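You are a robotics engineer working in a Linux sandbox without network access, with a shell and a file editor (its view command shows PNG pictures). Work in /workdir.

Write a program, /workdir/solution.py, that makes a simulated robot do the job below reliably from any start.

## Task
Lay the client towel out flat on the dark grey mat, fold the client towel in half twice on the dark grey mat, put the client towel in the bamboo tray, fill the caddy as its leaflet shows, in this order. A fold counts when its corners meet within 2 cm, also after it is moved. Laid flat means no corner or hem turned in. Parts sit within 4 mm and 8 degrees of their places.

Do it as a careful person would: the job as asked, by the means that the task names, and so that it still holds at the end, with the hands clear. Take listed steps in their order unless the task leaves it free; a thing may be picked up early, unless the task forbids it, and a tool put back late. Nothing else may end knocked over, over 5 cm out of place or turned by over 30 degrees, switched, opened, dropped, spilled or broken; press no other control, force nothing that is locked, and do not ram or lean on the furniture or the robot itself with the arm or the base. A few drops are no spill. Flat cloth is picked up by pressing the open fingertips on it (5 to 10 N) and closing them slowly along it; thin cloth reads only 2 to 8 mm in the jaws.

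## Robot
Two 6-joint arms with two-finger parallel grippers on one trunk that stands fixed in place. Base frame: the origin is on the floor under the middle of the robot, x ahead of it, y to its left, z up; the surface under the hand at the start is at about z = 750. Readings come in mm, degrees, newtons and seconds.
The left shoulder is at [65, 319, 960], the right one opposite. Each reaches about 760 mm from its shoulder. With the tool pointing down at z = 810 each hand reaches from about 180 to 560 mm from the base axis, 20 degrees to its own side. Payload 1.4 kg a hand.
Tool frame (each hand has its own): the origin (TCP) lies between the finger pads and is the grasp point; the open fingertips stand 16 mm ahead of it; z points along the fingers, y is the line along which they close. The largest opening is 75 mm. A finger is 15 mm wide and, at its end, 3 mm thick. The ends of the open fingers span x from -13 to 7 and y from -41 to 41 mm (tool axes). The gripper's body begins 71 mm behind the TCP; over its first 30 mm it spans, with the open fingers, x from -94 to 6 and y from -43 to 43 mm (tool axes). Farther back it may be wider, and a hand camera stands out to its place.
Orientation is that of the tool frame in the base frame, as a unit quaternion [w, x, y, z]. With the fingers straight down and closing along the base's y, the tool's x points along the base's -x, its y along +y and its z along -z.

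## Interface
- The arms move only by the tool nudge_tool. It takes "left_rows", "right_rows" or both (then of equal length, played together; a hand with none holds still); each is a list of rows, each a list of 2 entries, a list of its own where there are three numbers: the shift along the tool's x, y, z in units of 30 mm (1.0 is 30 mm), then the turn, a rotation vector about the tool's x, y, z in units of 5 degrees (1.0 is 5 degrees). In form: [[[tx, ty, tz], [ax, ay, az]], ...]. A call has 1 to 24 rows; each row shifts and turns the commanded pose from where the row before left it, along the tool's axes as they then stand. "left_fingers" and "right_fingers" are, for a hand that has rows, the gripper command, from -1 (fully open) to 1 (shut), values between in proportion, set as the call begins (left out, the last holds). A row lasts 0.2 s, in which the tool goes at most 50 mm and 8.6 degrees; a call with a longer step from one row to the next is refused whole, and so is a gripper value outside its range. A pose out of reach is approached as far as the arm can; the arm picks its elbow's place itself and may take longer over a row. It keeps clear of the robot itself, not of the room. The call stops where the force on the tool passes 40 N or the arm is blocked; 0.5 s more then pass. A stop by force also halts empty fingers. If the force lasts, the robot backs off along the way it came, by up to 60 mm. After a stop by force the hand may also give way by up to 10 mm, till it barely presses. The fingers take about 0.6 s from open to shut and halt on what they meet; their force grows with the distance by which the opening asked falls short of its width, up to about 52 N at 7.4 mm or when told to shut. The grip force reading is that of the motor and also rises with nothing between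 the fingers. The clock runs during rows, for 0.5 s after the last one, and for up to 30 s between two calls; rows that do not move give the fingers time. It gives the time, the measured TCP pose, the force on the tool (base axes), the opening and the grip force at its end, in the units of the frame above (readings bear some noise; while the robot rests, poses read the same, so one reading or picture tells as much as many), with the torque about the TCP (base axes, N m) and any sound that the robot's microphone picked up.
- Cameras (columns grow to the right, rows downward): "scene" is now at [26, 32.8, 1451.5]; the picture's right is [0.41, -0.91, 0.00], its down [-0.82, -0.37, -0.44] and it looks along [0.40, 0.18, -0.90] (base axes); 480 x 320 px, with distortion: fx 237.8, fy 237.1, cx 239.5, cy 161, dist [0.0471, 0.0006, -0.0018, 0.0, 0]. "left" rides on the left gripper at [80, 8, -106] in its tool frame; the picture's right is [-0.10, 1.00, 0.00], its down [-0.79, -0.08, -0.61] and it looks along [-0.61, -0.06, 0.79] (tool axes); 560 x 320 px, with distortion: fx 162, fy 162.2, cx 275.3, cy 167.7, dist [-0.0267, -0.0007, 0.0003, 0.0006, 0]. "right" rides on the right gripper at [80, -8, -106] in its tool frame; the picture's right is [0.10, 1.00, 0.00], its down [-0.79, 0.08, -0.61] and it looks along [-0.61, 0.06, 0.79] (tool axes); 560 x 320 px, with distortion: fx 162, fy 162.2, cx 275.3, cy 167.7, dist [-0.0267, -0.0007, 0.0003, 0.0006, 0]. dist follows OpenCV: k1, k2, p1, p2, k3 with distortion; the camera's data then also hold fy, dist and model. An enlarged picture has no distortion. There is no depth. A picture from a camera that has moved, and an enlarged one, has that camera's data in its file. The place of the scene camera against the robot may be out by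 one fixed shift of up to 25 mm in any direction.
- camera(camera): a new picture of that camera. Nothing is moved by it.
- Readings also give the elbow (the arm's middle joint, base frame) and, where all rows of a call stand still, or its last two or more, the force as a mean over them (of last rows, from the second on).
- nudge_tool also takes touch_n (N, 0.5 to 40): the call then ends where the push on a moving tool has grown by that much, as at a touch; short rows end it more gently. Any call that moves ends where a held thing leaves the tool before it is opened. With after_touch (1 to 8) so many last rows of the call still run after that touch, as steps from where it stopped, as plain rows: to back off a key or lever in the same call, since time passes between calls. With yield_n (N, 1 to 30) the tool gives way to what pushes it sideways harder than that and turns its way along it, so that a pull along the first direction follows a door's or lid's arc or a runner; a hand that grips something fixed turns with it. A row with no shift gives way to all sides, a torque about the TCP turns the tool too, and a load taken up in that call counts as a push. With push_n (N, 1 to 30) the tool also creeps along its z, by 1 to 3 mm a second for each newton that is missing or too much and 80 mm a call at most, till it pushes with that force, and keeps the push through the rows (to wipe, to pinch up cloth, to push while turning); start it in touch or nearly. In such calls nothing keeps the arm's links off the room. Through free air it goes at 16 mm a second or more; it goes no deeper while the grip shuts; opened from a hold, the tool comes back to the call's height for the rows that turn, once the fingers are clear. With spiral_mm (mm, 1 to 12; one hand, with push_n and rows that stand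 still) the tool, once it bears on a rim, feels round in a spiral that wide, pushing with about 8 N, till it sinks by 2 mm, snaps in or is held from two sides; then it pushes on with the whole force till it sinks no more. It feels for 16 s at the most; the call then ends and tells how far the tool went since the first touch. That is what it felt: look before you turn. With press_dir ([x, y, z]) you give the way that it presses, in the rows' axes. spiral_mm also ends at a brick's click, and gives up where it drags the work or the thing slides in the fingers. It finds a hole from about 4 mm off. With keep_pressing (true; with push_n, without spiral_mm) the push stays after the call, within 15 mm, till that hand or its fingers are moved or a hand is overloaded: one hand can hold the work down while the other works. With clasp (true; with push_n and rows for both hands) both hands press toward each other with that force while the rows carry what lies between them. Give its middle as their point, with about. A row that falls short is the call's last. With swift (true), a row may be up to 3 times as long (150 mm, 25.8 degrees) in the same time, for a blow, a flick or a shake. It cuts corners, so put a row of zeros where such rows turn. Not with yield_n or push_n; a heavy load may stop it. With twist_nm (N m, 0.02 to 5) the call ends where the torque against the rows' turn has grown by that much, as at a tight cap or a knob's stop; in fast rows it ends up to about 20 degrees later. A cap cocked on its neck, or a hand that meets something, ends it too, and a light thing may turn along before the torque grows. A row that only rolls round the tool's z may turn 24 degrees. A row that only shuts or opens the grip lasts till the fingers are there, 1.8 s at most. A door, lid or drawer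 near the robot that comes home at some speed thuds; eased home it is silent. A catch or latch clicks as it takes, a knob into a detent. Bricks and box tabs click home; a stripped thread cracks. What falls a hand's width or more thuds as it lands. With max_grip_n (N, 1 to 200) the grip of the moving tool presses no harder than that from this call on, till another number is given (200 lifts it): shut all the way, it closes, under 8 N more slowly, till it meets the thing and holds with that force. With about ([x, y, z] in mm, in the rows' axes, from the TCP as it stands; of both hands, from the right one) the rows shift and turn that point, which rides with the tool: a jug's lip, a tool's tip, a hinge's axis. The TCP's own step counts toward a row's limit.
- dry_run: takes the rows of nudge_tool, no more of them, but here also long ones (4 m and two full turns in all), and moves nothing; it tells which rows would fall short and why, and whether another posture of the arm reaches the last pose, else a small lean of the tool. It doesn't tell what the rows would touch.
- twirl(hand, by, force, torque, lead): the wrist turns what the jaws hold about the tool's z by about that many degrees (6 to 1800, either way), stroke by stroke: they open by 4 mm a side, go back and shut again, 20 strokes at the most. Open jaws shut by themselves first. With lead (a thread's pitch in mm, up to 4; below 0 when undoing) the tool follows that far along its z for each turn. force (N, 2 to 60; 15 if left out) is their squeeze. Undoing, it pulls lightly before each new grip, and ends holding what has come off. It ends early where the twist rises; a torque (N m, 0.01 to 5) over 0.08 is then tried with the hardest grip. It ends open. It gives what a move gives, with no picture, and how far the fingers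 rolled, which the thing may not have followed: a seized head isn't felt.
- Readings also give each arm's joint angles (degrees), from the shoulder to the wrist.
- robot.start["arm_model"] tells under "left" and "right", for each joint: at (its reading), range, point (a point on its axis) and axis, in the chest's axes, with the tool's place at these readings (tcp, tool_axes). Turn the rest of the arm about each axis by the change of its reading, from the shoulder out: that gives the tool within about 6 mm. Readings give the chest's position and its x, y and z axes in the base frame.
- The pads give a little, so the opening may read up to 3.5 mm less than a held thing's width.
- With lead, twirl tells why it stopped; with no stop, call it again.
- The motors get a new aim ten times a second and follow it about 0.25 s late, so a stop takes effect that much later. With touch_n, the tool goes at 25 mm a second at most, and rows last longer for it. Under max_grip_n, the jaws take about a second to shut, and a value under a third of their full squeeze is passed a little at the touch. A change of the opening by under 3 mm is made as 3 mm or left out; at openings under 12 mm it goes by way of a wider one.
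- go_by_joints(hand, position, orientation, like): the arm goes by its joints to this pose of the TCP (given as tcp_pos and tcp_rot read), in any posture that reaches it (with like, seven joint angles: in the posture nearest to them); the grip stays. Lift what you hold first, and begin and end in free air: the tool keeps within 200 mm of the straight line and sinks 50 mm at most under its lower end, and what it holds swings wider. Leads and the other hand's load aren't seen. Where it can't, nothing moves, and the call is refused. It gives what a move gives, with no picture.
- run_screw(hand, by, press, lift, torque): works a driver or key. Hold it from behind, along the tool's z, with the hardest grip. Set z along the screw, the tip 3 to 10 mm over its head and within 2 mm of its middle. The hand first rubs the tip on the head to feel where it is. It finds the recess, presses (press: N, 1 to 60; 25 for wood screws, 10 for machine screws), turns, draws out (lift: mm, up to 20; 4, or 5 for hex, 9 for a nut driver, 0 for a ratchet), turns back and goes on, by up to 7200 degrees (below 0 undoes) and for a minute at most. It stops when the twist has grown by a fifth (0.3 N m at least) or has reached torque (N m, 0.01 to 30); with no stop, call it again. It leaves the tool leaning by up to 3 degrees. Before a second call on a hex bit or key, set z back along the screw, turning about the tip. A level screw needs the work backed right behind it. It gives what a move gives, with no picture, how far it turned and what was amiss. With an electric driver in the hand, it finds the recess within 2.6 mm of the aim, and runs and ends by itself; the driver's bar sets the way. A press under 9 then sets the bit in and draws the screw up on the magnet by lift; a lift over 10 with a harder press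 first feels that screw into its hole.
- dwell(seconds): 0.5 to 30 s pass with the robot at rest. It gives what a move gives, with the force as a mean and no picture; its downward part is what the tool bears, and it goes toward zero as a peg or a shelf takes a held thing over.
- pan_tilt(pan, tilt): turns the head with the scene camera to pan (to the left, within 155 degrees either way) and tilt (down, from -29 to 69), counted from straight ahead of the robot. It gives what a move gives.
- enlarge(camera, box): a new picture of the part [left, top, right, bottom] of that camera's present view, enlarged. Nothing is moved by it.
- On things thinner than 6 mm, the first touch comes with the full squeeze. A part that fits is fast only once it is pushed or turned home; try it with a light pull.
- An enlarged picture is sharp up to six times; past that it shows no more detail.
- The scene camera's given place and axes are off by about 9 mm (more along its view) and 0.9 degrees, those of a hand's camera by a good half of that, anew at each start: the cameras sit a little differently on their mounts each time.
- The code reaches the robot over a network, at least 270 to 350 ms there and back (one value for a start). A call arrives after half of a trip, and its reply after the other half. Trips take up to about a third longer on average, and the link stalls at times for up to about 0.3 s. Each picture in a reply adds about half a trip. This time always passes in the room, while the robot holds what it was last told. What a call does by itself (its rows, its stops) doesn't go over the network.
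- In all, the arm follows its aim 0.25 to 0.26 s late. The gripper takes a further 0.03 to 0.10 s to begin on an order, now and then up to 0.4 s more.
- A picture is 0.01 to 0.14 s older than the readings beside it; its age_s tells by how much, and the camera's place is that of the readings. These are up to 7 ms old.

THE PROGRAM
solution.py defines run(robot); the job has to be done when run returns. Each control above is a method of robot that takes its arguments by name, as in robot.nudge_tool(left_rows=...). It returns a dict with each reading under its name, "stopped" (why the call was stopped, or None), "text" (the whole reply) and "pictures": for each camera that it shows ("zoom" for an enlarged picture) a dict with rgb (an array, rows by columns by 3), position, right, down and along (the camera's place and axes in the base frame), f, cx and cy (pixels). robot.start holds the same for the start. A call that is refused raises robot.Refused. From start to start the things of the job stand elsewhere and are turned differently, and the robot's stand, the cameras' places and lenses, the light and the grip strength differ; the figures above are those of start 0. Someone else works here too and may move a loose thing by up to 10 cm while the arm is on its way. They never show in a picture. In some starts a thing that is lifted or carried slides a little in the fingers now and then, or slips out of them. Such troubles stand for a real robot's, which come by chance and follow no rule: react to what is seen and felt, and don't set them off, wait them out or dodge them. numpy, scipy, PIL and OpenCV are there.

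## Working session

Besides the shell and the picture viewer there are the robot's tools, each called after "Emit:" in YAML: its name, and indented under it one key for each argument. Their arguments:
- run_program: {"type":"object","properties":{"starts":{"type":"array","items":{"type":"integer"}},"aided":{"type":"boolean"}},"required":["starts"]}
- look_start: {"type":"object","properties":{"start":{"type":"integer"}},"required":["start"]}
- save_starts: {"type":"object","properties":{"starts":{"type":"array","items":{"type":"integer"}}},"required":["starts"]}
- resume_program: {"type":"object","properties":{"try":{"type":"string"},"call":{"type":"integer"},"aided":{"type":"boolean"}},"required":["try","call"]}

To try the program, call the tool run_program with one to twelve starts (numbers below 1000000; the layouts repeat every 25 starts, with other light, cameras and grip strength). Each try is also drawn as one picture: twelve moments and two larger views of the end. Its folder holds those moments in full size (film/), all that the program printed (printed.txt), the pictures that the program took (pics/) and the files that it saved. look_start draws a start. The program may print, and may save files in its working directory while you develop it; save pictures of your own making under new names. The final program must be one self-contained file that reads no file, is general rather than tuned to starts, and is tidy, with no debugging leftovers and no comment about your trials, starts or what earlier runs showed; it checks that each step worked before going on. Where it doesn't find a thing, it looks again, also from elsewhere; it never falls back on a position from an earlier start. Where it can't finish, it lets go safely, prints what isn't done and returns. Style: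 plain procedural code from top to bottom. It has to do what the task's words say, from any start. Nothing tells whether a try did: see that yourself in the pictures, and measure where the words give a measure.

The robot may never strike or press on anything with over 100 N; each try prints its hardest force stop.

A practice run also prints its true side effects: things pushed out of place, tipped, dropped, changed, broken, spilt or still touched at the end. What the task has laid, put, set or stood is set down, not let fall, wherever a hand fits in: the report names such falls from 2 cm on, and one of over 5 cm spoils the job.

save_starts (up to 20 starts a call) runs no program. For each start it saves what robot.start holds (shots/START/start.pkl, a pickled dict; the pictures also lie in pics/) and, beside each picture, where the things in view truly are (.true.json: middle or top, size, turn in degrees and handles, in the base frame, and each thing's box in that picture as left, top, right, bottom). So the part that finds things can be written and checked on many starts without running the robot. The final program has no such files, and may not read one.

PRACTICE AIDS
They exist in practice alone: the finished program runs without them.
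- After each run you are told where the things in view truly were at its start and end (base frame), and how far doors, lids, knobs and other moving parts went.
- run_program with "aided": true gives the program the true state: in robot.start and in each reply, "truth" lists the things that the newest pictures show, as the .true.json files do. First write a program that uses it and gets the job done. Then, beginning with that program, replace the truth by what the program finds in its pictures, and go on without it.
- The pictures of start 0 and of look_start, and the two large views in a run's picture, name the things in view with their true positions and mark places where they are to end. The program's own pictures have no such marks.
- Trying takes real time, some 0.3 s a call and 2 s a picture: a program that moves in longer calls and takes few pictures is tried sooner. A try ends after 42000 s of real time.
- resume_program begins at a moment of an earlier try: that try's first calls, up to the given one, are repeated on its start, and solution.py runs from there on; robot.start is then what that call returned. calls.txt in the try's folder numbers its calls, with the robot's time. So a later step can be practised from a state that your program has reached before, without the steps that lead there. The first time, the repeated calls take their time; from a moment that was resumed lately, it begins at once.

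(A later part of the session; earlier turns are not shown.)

```bash
cd /workdir && cat src/p1_core.py src/p3_motion.py src/p4_grip.py src/p9_main.py
```

```text
"""Spread and fold the client towel, lay it in the tray, then fill the manicure caddy.

Lengths are in mm, angles in degrees, poses are 4 x 4 matrices. The "world" frame is the base frame as fixed by
the mat in the scene camera. The arms' readings differ from it; that difference is learnt from the hand cameras.
"""
from itertools import chain, combinations

import cv2
import numpy as np
from scipy.ndimage import gaussian_filter1d, maximum_filter1d, minimum_filter1d
from scipy.optimize import least_squares
from scipy.spatial.transform import Rotation

TABLE_Z = 750.0
BOARD_Z = 758.0
TRAY_Z = 763.5  # where its rounded rim shows as an edge
CADDY_Z = 782.0
HOLE_Z = 764.0
TRAVEL_Z = 900.0
CARRY_Z = 935.0
MAT_SIZE = (390, 470)
TRAY_SIZE = (270, 220)
BOARD_SIZE = (320, 200)
CADDY_SIZE = (184, 98)
HOLE_RADIUS = 15.4
HOLES = np.array([[-69, 24], [-23, 24], [23, 24], [69, 24], [-50, -24], [0, -24], [50, -24]], float)

SIDE = {"left": 1, "right": -1}
JOINT_RANGE = np.array([[-148, 173], [-88, 118], [2, 175], [-88, 88], [2, 178], [-118, 118]], float)
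UPPER_ARM, FOREARM, WRIST_LINK = 264.0, 252.3, 74.1
FINGER = ((16, -8, 3), (-15, -30, 9), (-42, -52, 18), (-71, -94, 30))  # along the tool: z, rear edge x, thickness
GRIPPER_BODY = np.array([[x, y, z] for x, z, half in ((-94, -71, 45), (6, -71, 45), (-120, -155, 40), (103, -101, 19)) for y in (-half, half)])
UP = np.array([0.0, 0.0, 1.0])

S = {}  # all that is known about the robot and the room


class Failed(Exception):
    """A step could not be done."""


# ---------------------------------------------------------------- geometry

def unit(v):
    v = np.asarray(v, float)
    return v / (np.linalg.norm(v, axis=-1, keepdims=True) + 1e-12)


def length(v):
    return np.linalg.norm(v, axis=-1)


def heading(v):
    return np.degrees(np.arctan2(v[1], v[0]))


def direction(angle):
    return np.array([np.cos(np.radians(angle)), np.sin(np.radians(angle))])


def wrap(angle):
    return (angle + 180) % 360 - 180


def at_height(xy, z):
    xy = np.asarray(xy, float)[..., :2]
    return np.concatenate([xy, np.full(xy.shape[:-1] + (1,), float(z))], -1)


def turn(vector):
    return cv2.Rodrigues(np.radians(np.asarray(vector, float)))[0]


def turn_vector(R):
    return Rotation.from_matrix(R).as_rotvec(degrees=True)


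def pose(position, R=None):
    T = np.eye(4)
    T[:3, 3] = position
    if R is not None:
        T[:3, :3] = R
    return T


def flat_pose(place, z):
    return pose([place[0], place[1], z], turn([0, 0, place[2]]))


def tool_pose(position, yaw, pitch=0.0, roll=0.0):
    """Fingers down and the camera facing along yaw; pitch swings the fingertips forward."""
    return pose(position, turn([0, 0, yaw]) @ np.diag([-1.0, 1, -1]) @ turn([0, -pitch, 0]) @ turn([roll, 0, 0]))


def apply(T, points):
    return np.asarray(points, float) @ T[:3, :3].T + T[:3, 3]


def shifted(T, by):
    return pose(T[:3, 3] + by, T[:3, :3])


def offset(T, change):
    """T shifted by change[:3] and turned about its own origin by change[3:], both in the base's axes."""
    return pose(T[:3, 3] + change[:3], turn(change[3:6]) @ T[:3, :3])


def difference(A, B):
    """The change that takes A to B."""
    return np.r_[B[:3, 3] - A[:3, 3], turn_vector(B[:3, :3] @ A[:3, :3].T)]


# ---------------------------------------------------------------- the arms and the errors of their readings

def solve_arm(hand, T):
    """Joint angles for a tool pose, the room left to their limits (negative: out of reach) and the links' frames."""
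    side, R = SIDE[hand], T[:3, :3]
    foot = np.array([60.0, 300 * side, 960])
    wrist = T[:3, 3] - R @ [44.3, 0, 166.3]
    out = unit((wrist - foot) * [1, 1, 0])
    across = np.array([-out[1], out[0], 0])
    link = unit(R[:, 2] - across * (R[:, 2] @ across))
    link_angle = np.arctan2(link @ out, link[2]) % (2 * np.pi)
    level = out * link[2] - UP * (link @ out)
    shoulder, knuckle = foot + 20 * out, wrist - WRIST_LINK * link
    span = length(knuckle - shoulder)
    bend = np.arccos(np.clip((span ** 2 - UPPER_ARM ** 2 - FOREARM ** 2) / (2 * UPPER_ARM * FOREARM), -1, 1))
    lean = (np.arctan2((knuckle - shoulder) @ out, (knuckle - shoulder)[2])
            - np.arctan2(FOREARM * np.sin(bend), UPPER_ARM + FOREARM * np.cos(bend)))
    swing = np.arccos(np.clip(-side * R[:, 2] @ across, -1, 1))
    spin = side * np.arctan2(level @ R[:, 1], level @ R[:, 0])
    joints = np.degrees([-side * np.arctan2(out[1], out[0]), lean, bend, link_angle - lean - bend, swing, spin])
    joints += [0, 0, 13.76, -13.76, 0, 0]
    room = min((joints - JOINT_RANGE[:, 0]).min(), (JOINT_RANGE[:, 1] - joints).min(), UPPER_ARM + FOREARM - 2.5 - span)
    elbow = shoulder + UPPER_ARM * (out * np.sin(lean) + UP * np.cos(lean))
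    frames = [(foot, np.array([[1.0, 0, 0], [0, 0, -1], [0, 1, 0]]))]
    for origin, angle in ((shoulder, 0), (elbow, lean), (knuckle, lean + bend)):
        frames.append((origin, np.c_[out, across, UP] @ turn([0, np.degrees(angle), 0])))
    frames += [(wrist, np.c_[link, level, across]), (wrist, R[:, [1, 2, 0]])]
    return joints, room, frames


def error_terms(hand, T):
    """How a typical flaw of each link would displace the tool at the read pose T (each joint turns about y)."""
    joints, _, frames = solve_arm(hand, T)
    blocks = []
    for (origin, R), shift, tilt, zero in zip(frames, (20, 3, 3, 3, 2, 2), (1, .5, .5, .5, .5, .8), (2, 1.5, 1.5, 3, 2, 2)):
        axes = R * [tilt, zero, tilt]
        lever = np.radians(np.cross(axes.T, T[:3, 3] - origin).T)
        blocks.append(np.block([[R * shift, lever], [np.zeros((3, 3)), axes]]))
    return joints, np.hstack(blocks)


def error_covariance(a, b):
    nearness = np.exp(-0.5 * np.sum(((a[0] - b[0]) / [30, 30, 40, 40, 40, 90]) ** 2))
    play = np.array([.6, .6, .4, .12, .12, .15]) * (a is b)
    return a[1] @ b[1].T + np.diag(nearness * np.array([2, 2, 2, .25, .25, .25]) ** 2 + play ** 2)


def learn_error(hand, T, weights, values):
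    """Add a sighting: at the read pose T, weights @ error = values, with noise of unit size."""
    seen = S["sightings"][hand]
    seen.append((error_terms(hand, T), weights, values))
    K = np.block([[wa @ error_covariance(a, b) @ wb.T for b, wb, _ in seen] for a, wa, _ in seen])
    S["error_fit"][hand] = np.linalg.inv(K + np.eye(len(K))), np.concatenate([v for _, _, v in seen])


def expected_error(hand, T):
    """Mean and covariance of the change from the read pose T to the pose in the world."""
    here, seen = error_terms(hand, T), S["sightings"][hand]
    if not seen:
        return np.zeros(6), error_covariance(here, here)
    inverse, values = S["error_fit"][hand]
    k = np.hstack([error_covariance(here, there) @ weights.T for there, weights, _ in seen])
    gain = k @ inverse
    return gain @ values, error_covariance(here, here) - gain @ k.T


def to_world(hand, T):
    return offset(T, expected_error(hand, T)[0])


def to_reading(hand, T):
    guess = offset(T, -expected_error(hand, T)[0])
    return offset(T, -expected_error(hand, guess)[0])


def read_pose(hand):
    w, x, y, z = S["reply"][hand + "_tcp_rot"]
    return pose(S["reply"][hand + "_tcp_pos"], Rotation.from_quat([x, y, z, w]).as_matrix())


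def hand_pose(hand):
    return to_world(hand, read_pose(hand))


def opening(hand):
    return S["reply"][hand + "_width"]


# ---------------------------------------------------------------- moving the arms

def act(control, **arguments):
    try:
        reply = getattr(S["robot"], control)(**arguments)
    except S["robot"].Refused as refusal:
        raise Failed("a call was refused: %s" % refusal)
    if "left_tcp_pos" in reply:
        S["reply"] = reply
    record(control, arguments, reply)  # dev
    return reply


def outward(hand, position):
    """The heading from an arm's foot to a position."""
    return heading(np.asarray(position)[:2] - [60, 300 * SIDE[hand]])


def leaning_pose(point, yaw, lean=(0, 0), ahead=0.0):
    """The tool turned to yaw, its fingertips swung towards the vector lean; point lies ahead of the TCP."""
    R = turn([lean[1], -lean[0], 0]) @ tool_pose(UP, yaw)[:3, :3]
    return pose(point - ahead * R[:, 2], R)


def yaw_and_lean(hand, T):
    """The reverse of leaning_pose, with the yaw counted as the wrist has to turn."""
    lean = unit(T[:2, 2]) * np.degrees(np.arccos(np.clip(-T[2, 2], -1, 1)))
    out = outward(hand, T[:3, 3])
    return np.r_[out + wrap(heading(-turn([-lean[1], lean[0], 0]) @ T[:3, 0]) - out), lean]


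def blend(hand, A, B, share):
    angles = (1 - share) * yaw_and_lean(hand, A) + share * yaw_and_lean(hand, B)
    return leaning_pose((1 - share) * A[:3, 3] + share * B[:3, 3], angles[0], angles[1:])


def in_reach(hand, T, margin=3.0):
    return solve_arm(hand, to_reading(hand, T))[1] > margin


def lean_until(hand, T, good):
    """T, leaning outward about the fingertips as far as it takes to become good."""
    yaw, *lean = yaw_and_lean(hand, T)
    tip = apply(T, [0, 0, 16])
    out = outward(hand, tip)
    for extra in range(85):
        T = leaning_pose(tip, np.clip(yaw, out - 125 + extra, out + 125 - extra), lean + extra * direction(out), 16)
        if good(T):
            return T
    raise Failed("the %s arm cannot reach that far" % hand)


def eased(hand, T):
    error = expected_error(hand, T)[0]
    return lean_until(hand, T, lambda P: solve_arm(hand, offset(P, -error))[1] > 3)


def plan_rows(ways, step, soft):
    """The commanded poses, row by row, that take the hands through their commanded poses together."""
    aims = {hand: [S["aim"][hand]] for hand in ways}
    for stations in zip(*ways.values()):
        legs = {hand: (aims[hand][-1], T) for hand, T in zip(ways, stations)}
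        count = int(max(max(length(B[:3, 3] - A[:3, 3]) / step, length(yaw_and_lean(hand, B) - yaw_and_lean(hand, A)) / 5.5)
                        for hand, (A, B) in legs.items())) + 1
        for hand, (A, B) in legs.items():
            aims[hand] += [lean_until(hand, blend(hand, A, B, (k + 1) / count), lambda T: solve_arm(hand, T)[1] > -0.5)
                           for k in range(count)]
    while soft and max(length(poses[-1][:3, 3] - poses[-2][:3, 3]) for poses in aims.values()) > 0.8:
        for hand, poses in aims.items():
            poses.insert(-1, blend(hand, poses[-2], poses[-1], 0.5))
    return aims


def move(paths, step=30, hold=0, width=None, soft=False, **options):
    """Take one or both hands through poses in the world, if soft with a slow end. Returns whether they met a touch."""
    paths = {hand: path if isinstance(path, list) else [path] for hand, path in paths.items()}
    if min(apply(T, GRIPPER_BODY)[:, 2].min() for path in paths.values() for T in path) < TABLE_Z + 3:
        raise Failed("the gripper's body would meet the table")
    ways = {hand: [offset(to_reading(hand, T), S["trim"][hand]) for T in path] for hand, path in paths.items()}
    aims = {hand: poses + poses[-1:] * hold for hand, poses in plan_rows(ways, step, soft).items()}
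    for _ in range(12):
        arguments, played = dict(options), min(25, *map(len, aims.values())) - 1
        if played == 0:
            return False
        for hand, poses in aims.items():
            steps = [np.linalg.inv(A) @ B for A, B in zip(poses, poses[1:played + 1])]
            arguments[hand + "_rows"] = [[(D[:3, 3] / 30).tolist(), (turn_vector(D[:3, :3]) / 5).tolist()] for D in steps]
            if width is not None:
                arguments[hand + "_fingers"] = float(1 - width / 37.5)
        reply = act("nudge_tool", **arguments)
        for hand, poses in aims.items():
            S["aim"][hand], S["goal"][hand] = poses[played], paths[hand][-1]
        if reply["stopped"] or "push_n" in options or "out of reach" in reply["text"]:
            reached = max([follow_stop(hand, poses[:played + 1], bool(reply["stopped"]) or "push_n" in options) for hand, poses in aims.items()])
            played = min(played, reached + 1) if "out of reach" in reply["text"] else played
            for hand in aims:
                if reply[hand + "_joint angles"][3] < 8:  # the elbow has passed its straight position
                    set_joints(hand)
        if reply["stopped"]:
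            if "as much as was asked" not in reply["stopped"] and "spiral_mm" not in options:
                raise Failed("a move was stopped: " + reply["stopped"])
            return True
        aims = plan_rows({hand: poses[played + 1:] for hand, poses in aims.items()}, step + 5, False)
    raise Failed("an arm cannot follow its way")


def follow_stop(hand, aims, by_touch):
    """Work out where the commanded pose has ended up when a call did not simply play its rows. Gives the row it got to."""
    here = read_pose(hand)
    row, near = min(((k + round(share), blend(hand, aims[k], aims[k + 1], share)) for k in reversed(range(len(aims) - 1))
                     for share in (1, .75, .5, .25, 0)), key=lambda option: length(difference(option[1], here)))
    S["aim"][hand] = shifted(near, by_touch * UP * (here[2, 3] - near[2, 3]))
    S["goal"][hand] = to_world(hand, offset(S["aim"][hand], -S["trim"][hand]))
    S["adrift"][hand] = True
    return row


def set_joints(hand):
    """Put the arm, elbow up, exactly where it is meant to be commanded to."""
    x, y, z, w = Rotation.from_matrix(S["aim"][hand][:3, :3]).as_quat()
    act("go_by_joints", hand=hand, position=S["aim"][hand][:3, 3].tolist(), orientation=[w, x, y, z],
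        like=np.insert(solve_arm(hand, S["aim"][hand])[0], 2, 0).tolist())
    S["adrift"][hand] = False


def shift(hands, by, **options):
    return move({hand: shifted(S["goal"][hand], by) for hand in hands}, **options)


def settle(hands, tolerance=1.5, tries=3):
    """Trim the commands until the soft joints have really brought the hands to their goals."""
    for _ in range(tries):
        misses = {hand: difference(hand_pose(hand), S["goal"][hand]) for hand in hands}
        off = [hand for hand in hands if length(misses[hand][:3]) > tolerance or length(misses[hand][3:]) > 1.5 * tolerance]
        if not off:
            return
        for hand in off:
            S["trim"][hand] = np.clip(S["trim"][hand] + 0.9 * misses[hand], -TRIM_LIMIT, TRIM_LIMIT)
        shift(off, 0, hold=1)


def steady(hand):
    """Give a far stretched arm time to stop swinging."""
    for _ in range(3 if S["reply"][hand + "_joint angles"][3] < 72 else 0):
        before = read_pose(hand)
        act("dwell", seconds=0.5)
        if length(difference(before, read_pose(hand))[:3]) < 0.4:
            return
        note("      swinging", difference(before, read_pose(hand))[:3], S["reply"][hand + "_joint angles"])  # dev


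def come_down(hand, T, point, tolerance):
    """Bring a point of the tool exactly to its place. The same run-in is repeated, so that friction acts the same each time."""
    for gain in (1, 0.7, 0.5, 0):
        if S["goal"][hand][2, 3] < T[2, 3] + 8:
            move({hand: shifted(T, 12 * UP)}, step=7)
        move({hand: [shifted(T, z * UP) for z in (8, 4, 0)]}, step=14, soft=True)
        steady(hand)
        miss = apply(T, point) - apply(hand_pose(hand), point)
        note("   come", -miss, true_miss())  # dev
        if length(miss * [1, 1, 0.5]) < tolerance:
            return
        if length(miss) > 14:
            raise Failed("something is in the %s hand's way" % hand)
        S["trim"][hand] = np.clip(S["trim"][hand] + gain * difference(hand_pose(hand), T), -TRIM_LIMIT, TRIM_LIMIT)


def travel(hand, T, width=None, z=TRAVEL_Z):
    """Bring a hand to a pose over everything that stands on the table: up, across and down."""
    start = S["goal"][hand]
    S["trim"][hand] = np.zeros(6)
    if start[2, 3] < z - 1:
        move({hand: raised(hand, start, z)})
    if S["adrift"][hand]:
        set_joints(hand)
    start, above = S["goal"][hand], raised(hand, T, z)
    foot, path = np.array([60, 300 * SIDE[hand]]), []
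    for share in np.linspace(0, 1, 2 + int(abs(outward(hand, above[:3, 3]) - outward(hand, start[:3, 3])) / 25))[1:]:
        angle, radius = ((1 - share) * a + share * b for a, b in ([outward(hand, P[:3, 3]) for P in (start, above)],
                                                                  [length(P[:2, 3] - foot) for P in (start, above)]))
        path.append(blend(hand, start, above, share))
        path[-1][:2, 3] = foot + radius * direction(angle)
    move({hand: [eased(hand, P) for P in path + [T]]}, step=42, width=width, soft=True)


def raised(hand, T, z):
    return eased(hand, shifted(T, UP * max(0, z - T[2, 3])))


def drawn_back(T, z):
    """T drawn back along the fingers to a height, so that the hand's camera has T's place in view."""
    rise = max(0, z - T[2, 3])
    back = -T[:2, 2] * rise / max(-T[2, 2], 0.3)
    return shifted(T, at_height(unit(back) * min(length(back), 70), rise))


def park(hands=("right", "left")):
    """Take the hands out of the scene camera's view of the table."""
    for hand in hands:
        if length(difference(S["goal"][hand], PARKED[hand])) > 5:
            travel(hand, PARKED[hand])


TRIM_LIMIT = np.array([15, 15, 15, 3, 3, 3])
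PARKED = {"left": tool_pose([60, 620, 980], 90), "right": tool_pose([290, -330, 980], 0)}


# ---------------------------------------------------------------- looking

def look(camera):
    if camera != "scene":
        steady(camera)
    view = prepare(camera, act("camera", camera=camera)["pictures"][camera])
    keep(view)  # dev
    return view


def zoom(view, points, least=0):
    """An enlarged picture of the part of a view that holds the points."""
    size = np.array(view["rgb"].shape[1::-1])
    pixels = np.clip(project(view, np.reshape(points, (-1, 3))), 0, size)
    half = size / 2 * np.clip(max((np.ptp(pixels, axis=0) / size).max(), least / size[0]), 1 / 6, 1)
    middle = np.clip((pixels.min(0) + pixels.max(0)) / 2, half, size - half)
    reply = act("enlarge", camera=view["camera"], box=[int(v) for v in np.r_[middle - half, middle + half]])
    close = prepare(view["camera"], reply["pictures"]["zoom"])
    keep(close)  # dev
    return close


def box_around(name, margin):
    points, _, z = RIMS[name]
    return apply(flat_pose(S[name], z), at_height(SQUARE * (points[:, :2].max(0) + margin), 0))


SQUARE = np.array([[-1.0, -1], [1, -1], [1, 1], [-1, 1]])


def survey_table():
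    """Find the mat, the tray and the caddy with the scene camera, and correct that camera by them."""
    park()
    for pan, tilt in ((32, 56), (24, 52), (40, 58), (30, 62)):
        act("pan_tilt", pan=pan, tilt=tilt)
        view, scores = look("scene"), []
        for name, yaws, cell, band in (("mat", range(-10, 11), 3, 8), ("tray", range(-90, 90, 3), 3, 6),
                                       ("caddy", range(-180, 180, 4), 2.5, 5)):
            S[name], score = search_flat(view, name, yaws, cell, band)
            scores.append(score)
        note("survey", S["mat"], S["tray"], S["caddy"], np.array(scores) * 100)  # dev
        if min(scores) > 0.2 and fit_scene_camera([zoom(view, box_around(name, 25)) for name in ("mat", "tray", "caddy")]):
            map_regions(prepare("scene", view))
            return
    raise Failed("the mat, the tray and the caddy were not all found")


def find_again(view, name):
    """Follow the tray or the caddy to where it now stands, with the scene camera."""
    place, score = search_flat(view, name, S[name][2] + np.arange(-60, 61, 4), 2.5, 5)
    note("again", name, S[name], place, score)  # dev
    if score < 0.15:
        raise Failed("the %s is not in sight" % name)
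    S[name] = place
    close = zoom(view, box_around(name, 25))
    S[name] = place + fit_edges([close], lambda change: (close["pose"], {name: place + change}),
                                np.diag([5.0, 5, 3]) ** 2, (9, 6, 4, 3))[0]


def calibrate_hand(hand, stations):
    """Take pictures from several poses over the mat to learn the camera's seat and the arm's errors."""
    views, changes = [], []
    for x, y, z, yaw, pitch in stations:
        travel(hand, tool_pose([x, y, z], yaw, pitch), width=75)
        views.append(look(hand))
        changes.append(fit_camera_mount(zoom(views[-1], hand_pose(hand)[:3, 3], least=170), opening(hand)))
    changes = np.array([change for change in changes if change is not None])
    if len(changes) == 0:
        raise Failed("the %s hand's fingertips do not show" % hand)
    agreeing = max((changes[length(changes - change) < 3] for change in changes), key=len)
    S["mount"][hand] = offset(S["given_mount"][hand], np.median(agreeing, 0))
    views.sort(key=lambda view: -fit_hand(view)[0])
    if sum(locate_hand(view) for view in views) < 150:
        raise Failed("the %s hand could not be located" % hand)

# ---------------------------------------------------------------- room for the gripper

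def gripper_points(width):
    """Points all over the fingers, the gripper's body, its camera and the wrist, in the tool's frame."""
    levels, backs, thicknesses = np.array(FINGER, float)[::-1].T
    points = [[x, sign * (width / 2 + y), z] for z in range(16, -72, -8) for sign in (1, -1)
              for x in np.linspace(7, np.interp(z, levels, backs), 3 + (16 - z) // 12) for y in (0, np.interp(z, levels, thicknesses))]
    points += [[x, y, z] for x in range(-94, 7, 20) for y in range(-45, 46, 18) for z in (-71, -100, -130)]
    points += [[x, y, z] for x, z in ((50, -120), (77, -108), (90, -101), (103, -116)) for y in (-19, 0, 19)]
    points += [[*(80 * direction(angle) - [44, 0]), z] for angle in range(0, 360, 20) for z in (-155, -225)]
    return np.array(points)


def obstacles(but=()):
    """All that a hand must not touch, apart from the table: boxes (pose, half sizes), cylinders (pose, radius and half height)."""
    solids = [("stand", pose([S["stand"], 0, 800]), [168, 420, 93]),
              ("board", flat_pose(S["board"], BOARD_Z - 8), [BOARD_SIZE[0] / 2, BOARD_SIZE[1] / 2, 8]),
              ("caddy", flat_pose(S["caddy"], CADDY_Z - 16), [CADDY_SIZE[0] / 2, CADDY_SIZE[1] / 2, 16])]
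    for side in np.array([[1, 0], [-1, 0], [0, 1], [0, -1]]):
        middle = at_height(side * TRAY_SIZE / 2 - 3 * side, 0)
        solids.append(("tray", flat_pose(S["tray"], TABLE_Z + 10) @ pose(middle), [*np.where(side, 3, np.divide(TRAY_SIZE, 2)), 10]))
    for name, T in S["parts"].items():
        heights, radii = PROFILES[PARTS[name][0]]
        for low, high, radius in ((0, heights[4], radii[:4].max()), (heights[4], heights[-1], radii[4:].max())):
            solids.append((name, T @ pose(UP * (low + high) / 2), [radius, (high - low) / 2]))
    if S["heap"] is not None:
        middle, size, angle = cv2.minAreaRect(S["heap"].astype(np.float32))
        solids.append(("towel", flat_pose([*middle, angle], TABLE_Z), [size[0] / 2 - 10, size[1] / 2 - 10, 60]))
    return [(T, half) for name, T, half in solids if name not in but]


def clearance(points, solids):
    """The least distance of the points from the solids, negative inside."""
    least = np.inf
    for T, half in solids:
        local = (points - T[:3, 3]) @ T[:3, :3]
        gap = abs(local if len(half) == 3 else np.stack([length(local[..., :2]), local[..., 2]], -1)) - half
        least = np.minimum(least, (length(np.maximum(gap, 0)) + np.minimum(gap.max(-1), 0)).min(-1))
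    return least


# ---------------------------------------------------------------- the job

def begin(robot):
    S.clear()
    S.update(robot=robot, reply=robot.start, white={}, scene_fix=np.eye(4), error_fit={}, parts={}, placed=set(), held=None, heap=None)
    for key in ("sightings", "given_mount", "mount", "aim", "goal", "trim", "adrift"):
        S[key] = {}
    for hand in SIDE:
        S["aim"][hand] = S["goal"][hand] = read_pose(hand)
        S["mount"][hand] = S["given_mount"][hand] = np.linalg.inv(read_pose(hand)) @ given_pose(robot.start["pictures"][hand])
        S["sightings"][hand], S["trim"][hand], S["adrift"][hand] = [], np.zeros(6), True


def get_bearings():
    survey_table()
    y = S["mat"][1]
    calibrate_hand("left", [(300, y + 50, 920, 0, 0), (380, y + 300, 930, 35, 0), (480, y, 900, 0, 15),
                            (380, y + 80, 900, -70, 0), (380, y - 80, 900, 60, 0)])
    park()
    calibrate_hand("right", [(330, -400, 930, 0, 0), (300, -20, 920, 20, 0), (280, 110, 900, 20, 10), (330, 130, 900, 90, 25)])
    S["stand"] = np.mean([expected_error(hand, tool_pose([280, 200 * side, 800], 0))[0][0] for hand, side in SIDE.items()])
    park()
```

```bash
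cd /workdir && cat dev/g1.py dev/batch1.py dev/r.py dev/hooks.py dev/build.sh dev/kset.py dev/k1.py dev/sq.py dev/gl.sh dev/sh.sh
```

```text
def gaps(tag):
    if not DEV['truth']: return
    act('camera', camera='scene'); C = true_corners()
    if 'order' in DEV:
        C = C[DEV['order']]  # layers 1..4
        note('GAPS', tag, C[0, :2].round(), (C[1] - C[0])[:2].round(), (C[2] - C[3])[:2].round(), (C[3] - C[0])[:2].round(), 'z', C[:, 2] - 750, 'max', max(length((a - b)[:2]) for a in C for b in C).round())
def hv(tag, *hands):
    for h in hands: save(tag + h, zoom(look(h), fingertips(h), least=260))
def close_up(tag, h, c, yaw, z):
    for k, T in enumerate([aloft(h, c + 35 * direction(yaw), z + 45, yaw), aloft(h, c + 15 * direction(yaw), z + 45, yaw, 25 * direction(yaw))]):
        travel(h, T, width=75, z=800 if k else 900); v = look(h); v = zoom(v, at_height(c + 10 * direction(yaw) + 36 * SQUARE, TABLE_Z + z)); save(tag + 'ab'[k], v); note('CLOSE', tag + 'ab'[k], v['id'], c, DEV.get('order'))
def set_order():
    if not DEV['truth']: return
    C = true_corners()[:, :2]
    nr, fr, fl, nl = np.argmax(C @ direction(np.array([-135, -45, 45, 135])), 0); DEV['order'] = [int(i) for i in (fl, nl, nr, fr)]
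def start_number():
    import re
    m = re.search(r'start(\d+)', os.getcwd()); return int(m.group(1)) if m else 0
def folds(t, k):
    fold_lengthwise(t); park(); t = see_towel('fold1', 755); gaps('fold1'); note('FRAME fold1', *frame_around(t['outline'])); checkpoint('strip%d' % k)
    fold_crosswise(t); park(); t = see_towel('fold2', 762); gaps('fold2'); note('FRAME fold2', *frame_around(t['outline'])); checkpoint('stack%d' % k)
    c = corners_of(t['outline'])[3]; yaw = frame_around(t['outline'])[2]; close_up('k2', 'left', c, yaw - 45, 12)
    for _ in range(2):
        act('camera', camera='scene'); C = true_corners()[DEV['order'], :2]; by = C[:3].mean(0) + 8 * direction(yaw + 90) - C[3]
        if not 9 < length(by) < 50: break
        note('TUG', by); tug_top_layer('left', C[3], yaw, by); gaps('tugged'); close_up('k4', 'left', c, yaw - 45, 12)
    park(); t = see_towel('even', 762)
    load_tray(t); travel('right', tool_pose(at_height(S['tray'], 950), 0)); t = see_towel('tray', 766, 'right'); gaps('tray'); note('FRAME tray', *frame_around(t['outline']), S['tray'])
    close_up('k3', 'right', corners_of(t['outline'])[3], -45, 16)
    return t
def cycle(k):
    t = spread_towel(); set_order(); tw('FLAT'); checkpoint('flat%d' % k)
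    try:
        t = folds(t, k)
    except Failed as e:
        put_towel_down(e); park(); t = see_towel('state', 762)
    if S['reply']['time'] < DEV.get('until', 1e9): shake_out(t); return True
def run(robot):
    begin(robot); DEV['stop'] = 1350; DEV['until'] = 800; DEV['limit'] = 8
    try:
        n = start_number(); get_bearings(); clear_mat(); make_room(); checkpoint('room')
        for k in range(3):
            DEV['half'] = (145, 140)[(n + k) % 2]; note('VARIANT', n, DEV['half'])
            if not cycle(k): break
    except Exception:
        note(traceback.format_exc()[-600:])
def run(robot):
    restore(robot, 'swept'); DEV['stop'] = robot.start['time'] + 330
    try:
        t = see_towel('fold2', 762); gaps('before')
        load_tray(t); gaps('tray'); checkpoint('tray')
        for _ in range(2):
            C = layers()[:, :2]; by = C[:3].mean(0) - C[3]
            if length(by) < 7: break
            note('  TUG', by); tug_top_layer('right', C[3], 0, by); gaps('tugged'); hv('t', 'right')
    except Exception:
        note(traceback.format_exc()[-600:])

# ================================================================ dev hooks
import pickle, time, os, traceback
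np.set_printoptions(precision=1, suppress=True, linewidth=200, legacy='1.25')
DEV = dict(calls=0, truth={}, t0=time.time())
def note(*a):
    a = [round(float(x), 2) if isinstance(x, (float, np.floating)) else x for x in a]
    with open('log.txt', 'a') as f: print('%d|%.0fs' % (DEV['calls'], S['reply']['time']), *a, file=f)
    if a and isinstance(a[0], str) and a[0] == 'TROUBLE':
        DEV['troubles'] = DEV.get('troubles', 0) + 1
        if DEV['troubles'] > DEV.get('limit', 5): raise RuntimeError('too many troubles')
def record(control, arguments, reply):
    DEV['calls'] += 1
    if S['reply']['time'] > DEV.get('stop', 1e9): raise RuntimeError('time is up')
    for t in reply.get('truth') or []: DEV['truth'][t['name']] = t
    extra = [l for l in reply['text'].split('\n') if l and not l.startswith(('time', 'left', 'right', 'chest', 'head', 'stopped', 'stops so', 'scene', 'zoom', 'picture'))]
    if control not in ('camera', 'enlarge') and extra: note('TEXT', control, str(extra)[:300])
    if 'out of reach' in reply['text']: note('SHORT', [l[:250] for l in reply['text'].split('\n') if 'out of reach' in l])
    if reply.get('stopped') and 'as much as was asked' not in reply['stopped']: note('STOP', reply['stopped'][:200])
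def keep(view):
    os.makedirs('v', exist_ok=True)
    view['id'] = DEV['calls']
    pickle.dump(dict(view={k: v for k, v in view.items() if k not in ('image', 'bare')}, truth=DEV['truth'], S=small_state()), open('v/%d.pkl' % DEV['calls'], 'wb'))
def small_state():
    s = {k: v for k, v in S.items() if k not in ('robot', 'error_fit')}
    s['reply'] = {k: v for k, v in S['reply'].items() if k != 'pictures'}
    return s
def checkpoint(name):
    act('dwell', seconds=0.5)
    pickle.dump((small_state(), S['error_fit'], DEV), open('cp_%s.pkl' % name, 'wb')); note('CHECKPOINT', name, 'wall', int(time.time() - DEV['t0']))
def restore(robot, name):
    import glob
    best = None
    for f in glob.glob('/workdir/runs/*/cp_%s.pkl' % name):
        s, fit, d = pickle.load(open(f, 'rb'))
        e = sum(np.abs(np.subtract(s['reply'][k], robot.start[k])).sum() for k in ('left_tcp_pos', 'right_tcp_pos', 'time'))
        if best is None or e < best[0]: best = e, s, fit, d, f
    S.update(best[1], robot=robot, error_fit=best[2], reply=robot.start); DEV.update(best[3], t0=time.time()); note('restored', best[4], best[0])
    if 'stand' not in S: S["stand"] = np.mean([expected_error(hand, tool_pose([280, 200 * side, 800], 0))[0][0] for hand, side in SIDE.items()])
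def true_frame():
    return flat_pose(S['mat'], 0) @ np.linalg.inv(flat_pose(DEV['truth']['dark grey mat']['top'][:2] + [0], 0))
def true_corners():
    return apply(true_frame(), DEV['truth']['client towel']['own_corners'])
def tw(tag):
    if 'client towel' in DEV['truth']:
        C = true_corners()
        note('TOWEL', tag, C.round().astype(int).tolist(), 'open', DEV['truth']['client towel']['lies_open'], 'top', DEV['truth']['client towel']['top_z'], 'sides', length((C - np.roll(C, -1, 0))[:, :2]).round())
def save(tag, view, pts=None):
    m = np.ascontiguousarray(view['rgb'][..., ::-1])
    if pts is not None:
        for k, u in enumerate(project(view, at_height(np.reshape(pts, (-1, np.shape(pts)[-1])), 753) if np.shape(pts)[-1] == 2 else np.reshape(pts, (-1, 3)))):
            cv2.circle(m, (int(u[0]), int(u[1])), 2, (0, 0, 255))
    cv2.imwrite('s_%03d_%s.png' % (DEV['calls'], tag), m)
TN = {'base coat': 'base coat bottle', 'cherry polish': 'cherry polish bottle', 'top coat': 'top coat bottle', 'nail prep': 'nail prep bottle', 'brush': 'nail dusting brush', 'hand cream': 'hand cream tube', 'oil': 'small oil bottle'}
def tp(tag, name, T, score=0):
    m = apply(T, UP * height_of(name) / 2); t = DEV['truth'].get(TN[name])
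    note(tag, name, score, m, 'tilt %.1f yaw %.0f' % (np.degrees(np.arccos(min(1, T[2, 2]))), heading(T[:3, 2])), *(['| err', m - apply(true_frame(), t['centre']), t['tilt']] if t else []))
def save_part(tag, view, name, T):
    save(tag, view, apply(T, silhouette(name, apply(np.linalg.inv(T), view["pose"][:3, 3]))[0][::8]))
def result(name):
    t = DEV['truth']
    if t:
        act('camera', camera='left'); c = t['manicure caddy']
        note('RESULT', name, np.array(t[TN[name]]['centre']) - apply(flat_pose(c['centre'][:2] + [S['caddy'][2]], 0), at_height(HOLES[PARTS[name][3]], 0)) - UP * height_of(name) / 2, t[TN[name]]['tilt'], c['centre'])
def true_miss():
    t = DEV['truth']; name = DEV.get('part')
    if not t or not name or S.get('held') is None: return ''
    return '| true %s %s' % (np.array(t[TN[name]]['centre']) - apply(flat_pose(t['manicure caddy']['centre'][:2] + [S['caddy'][2]], HOLE_Z), at_height(HOLES[PARTS[name][3]], 0)) - (hand_pose('left') @ S['held'])[:3, 2] * height_of(name) / 2, t[TN[name]]['tilt'])
def restore_view(robot, run, i):
    d = pickle.load(open('/workdir/runs/%s/v/%d.pkl' % (run, i), 'rb'))
    S.update(dict(placed=set(), held=None, parts={}, heap=None)); S.update(d['S'], robot=robot, error_fit={}); DEV.update(calls=i, truth=d['truth'])
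    for h in SIDE:
        if S['sightings'][h]:
            last = S['sightings'][h]; K = np.block([[wa @ error_covariance(a, b) @ wb.T for b, wb, _ in last] for a, wa, _ in last])
            S['error_fit'][h] = np.linalg.inv(K + np.eye(len(K))), np.concatenate([v for _, _, v in last])
#!/bin/bash
# usage: dev/build.sh experiment.py
cd /workdir; cat src/p*.py dev/hooks.py "$@" > solution.py; python3 -m py_compile solution.py
exec(open('/workdir/dev/off.py').read())
import re
def kset(runs):
    out=[]
    for d in sorted(sum((glob.glob('/workdir/runs/%03d_*'%r) for r in runs),[])):
        L=[l for l in open(d+'/log.txt') if ' CLOSE ' in l]; name='%d_%s'%(int(os.path.basename(d)[:3]),d.split('start')[1])
        for a,b in zip(L[::2],L[1::2]):
            V=[]
            for l in (a,b):
                m=re.search(r'CLOSE (\w+) (\d+) \[([^\]]*)\] (\[.*\])',l); i=int(m.group(2)); r=load(name,i); V.append(r[0] if isinstance(r,tuple) else r)
                t=pickle.load(open(d+'/v/%d.pkl'%i,'rb'))['truth']
            F=flat_pose(S['mat'],0)@np.linalg.inv(flat_pose(t['dark grey mat']['top'][:2]+[0],0))
            out.append(dict(name=name+' '+m.group(1)[:2]+' %d'%i,views=V,c=np.array(m.group(3).split(),float),C=apply(F,t['client towel']['own_corners'])[eval(m.group(4))]))
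    return out
if __name__=='__main__':
    K=kset([68,69,70,76]); pickle.dump(K,open('/workdir/my/K.pkl','wb')); ims=[]
    for k in K:
        for v in k['views']:
            m=np.ascontiguousarray(v['rgb'][...,::-1])
            for j,u in enumerate(project(v,k['C'])): cv2.circle(m,(int(u[0]),int(u[1])),3,(0,0,255) if j==3 else (255,0,255),-1)
            m=cv2.resize(m[:,120:440],None,fx=.6,fy=.6,interpolation=cv2.INTER_AREA); cv2.putText(m,k['name'],(2,11),0,.4,(0,255,255)); ims.append(m)
    sheet(ims,10)
exec(open('/workdir/dev/off.py').read())
K=pickle.load(open('/workdir/my/K.pkl','rb'))
def edge_map(view, corner, yaw, z):
    steps = np.arange(-15, 75, 0.4)
    ground = corner + np.stack(np.meshgrid(steps, steps, indexing="ij"), -1) @ direction(yaw - np.array([0, 90])).T
    colours = np.log(sample(view["image"], project(view, at_height(ground, z))) + 0.03)
    colours[..., 0] = 2 * (colours[..., 0] - colours[..., 1])
    g = np.array(np.gradient(cv2.GaussianBlur(colours[..., :2], (0, 0), 0.9), axis=(0, 1)))
    return ground, colours, g
ims=[]
for k in K[:30]:
    for v in k['views']:
        z=TABLE_Z+(27 if 'k3' in k['name'] else 23)
        G,c,g=edge_map(v,k['c'],0,z)
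        e=np.nan_to_num(np.sqrt((g**2).sum(0)))
        m=np.zeros(e.shape[:2]+(3,),np.uint8); m[...,2]=np.clip(e[...,0]*4000,0,255); m[...,1]=np.clip(e[...,1]*4000,0,255)
        m=np.ascontiguousarray(m[:190,:190]); cv2.putText(m,k['name'],(2,11),0,.4,(255,255,255)); ims.append(m)
sheet(ims,10)
def squeeze(hand, edge, yaw, out, width, last, push=3):
    T = aloft(hand, edge - width / 2 * out, 0, yaw)
    travel(hand, shifted(T, 60 * UP), width=width, z=820)
    move({hand: shifted(T, 34 * UP)}, soft=True); settle([hand], 1.5)
    move({hand: shifted(T, 0 * UP)}, step=4, touch_n=push)
    down = (-T[2, :3]).tolist()
    shift([hand], 0, hold=3, push_n=push, press_dir=down, keep_pressing=True); gaps('on'); hv('q', hand); note('  z', fingertips(hand), edge, opening(hand))
    shift([hand], 0, hold=4, width=last, push_n=push, press_dir=down); gaps('shut'); hv('q', hand); note('  z', fingertips(hand), opening(hand))
    shift([hand], 30 * UP, step=8); gaps('off'); hv('q', hand)
def layers():
    act('camera', camera='scene'); return true_corners()[DEV['order']]
def tug(hand, corner, yaw, steps, width=30, deep=50, side=25, turn=0):
    way = direction(yaw + 90); spot = corner - deep * way + side * direction(yaw)
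    pinch(hand, aloft(hand, spot, 0, yaw + turn), width, 25, 3); gaps('tug pinched'); hv('t', hand)
    shift([hand], 14 * UP, step=7)
    for by in steps:
        shift([hand], at_height(by * way, 0), step=5); gaps('tug pulled')
    hv('t', hand); note('  z', fingertips(hand), opening(hand))
    shift([hand], at_height(width / 2 * way, 0), step=5, width=width, hold=2)
    shift([hand], 30 * UP, step=10); gaps('tug done'); hv('t', hand)
#!/bin/bash
cd /workdir; dev/lg.sh $1 "${2:-GAPS\|TROUBLE\|Error\|SHORT\|STOP\|s   [a-z] }" ${3:-170} | sed 's/  */ /g; s/\[ /[/g; s/\. / /g; s/\.\]/]/g; s/^\([0-9]*\)|[0-9]*s /\1 /; s/GAPS //; s/\.0$//; s/-0 /0 /g'
#!/bin/bash
# usage: sh.sh RUN cols scale [pattern]
cd /workdir; date +%T; r=$(printf %03d $1); dev/gl.sh $1 "${4:-GAPS\|apart\|pinch\|FLAT\|TOWEL state\|ENDS\|FRAME\|scoop\|smooth}\|CHECKP\|TROUBLE\|Error\|Failed\|SHORT\|STOP\|s   [a-z] "; dev/m.sh $2 $3 /workdir/runs/${r}_*/s_*.png
```

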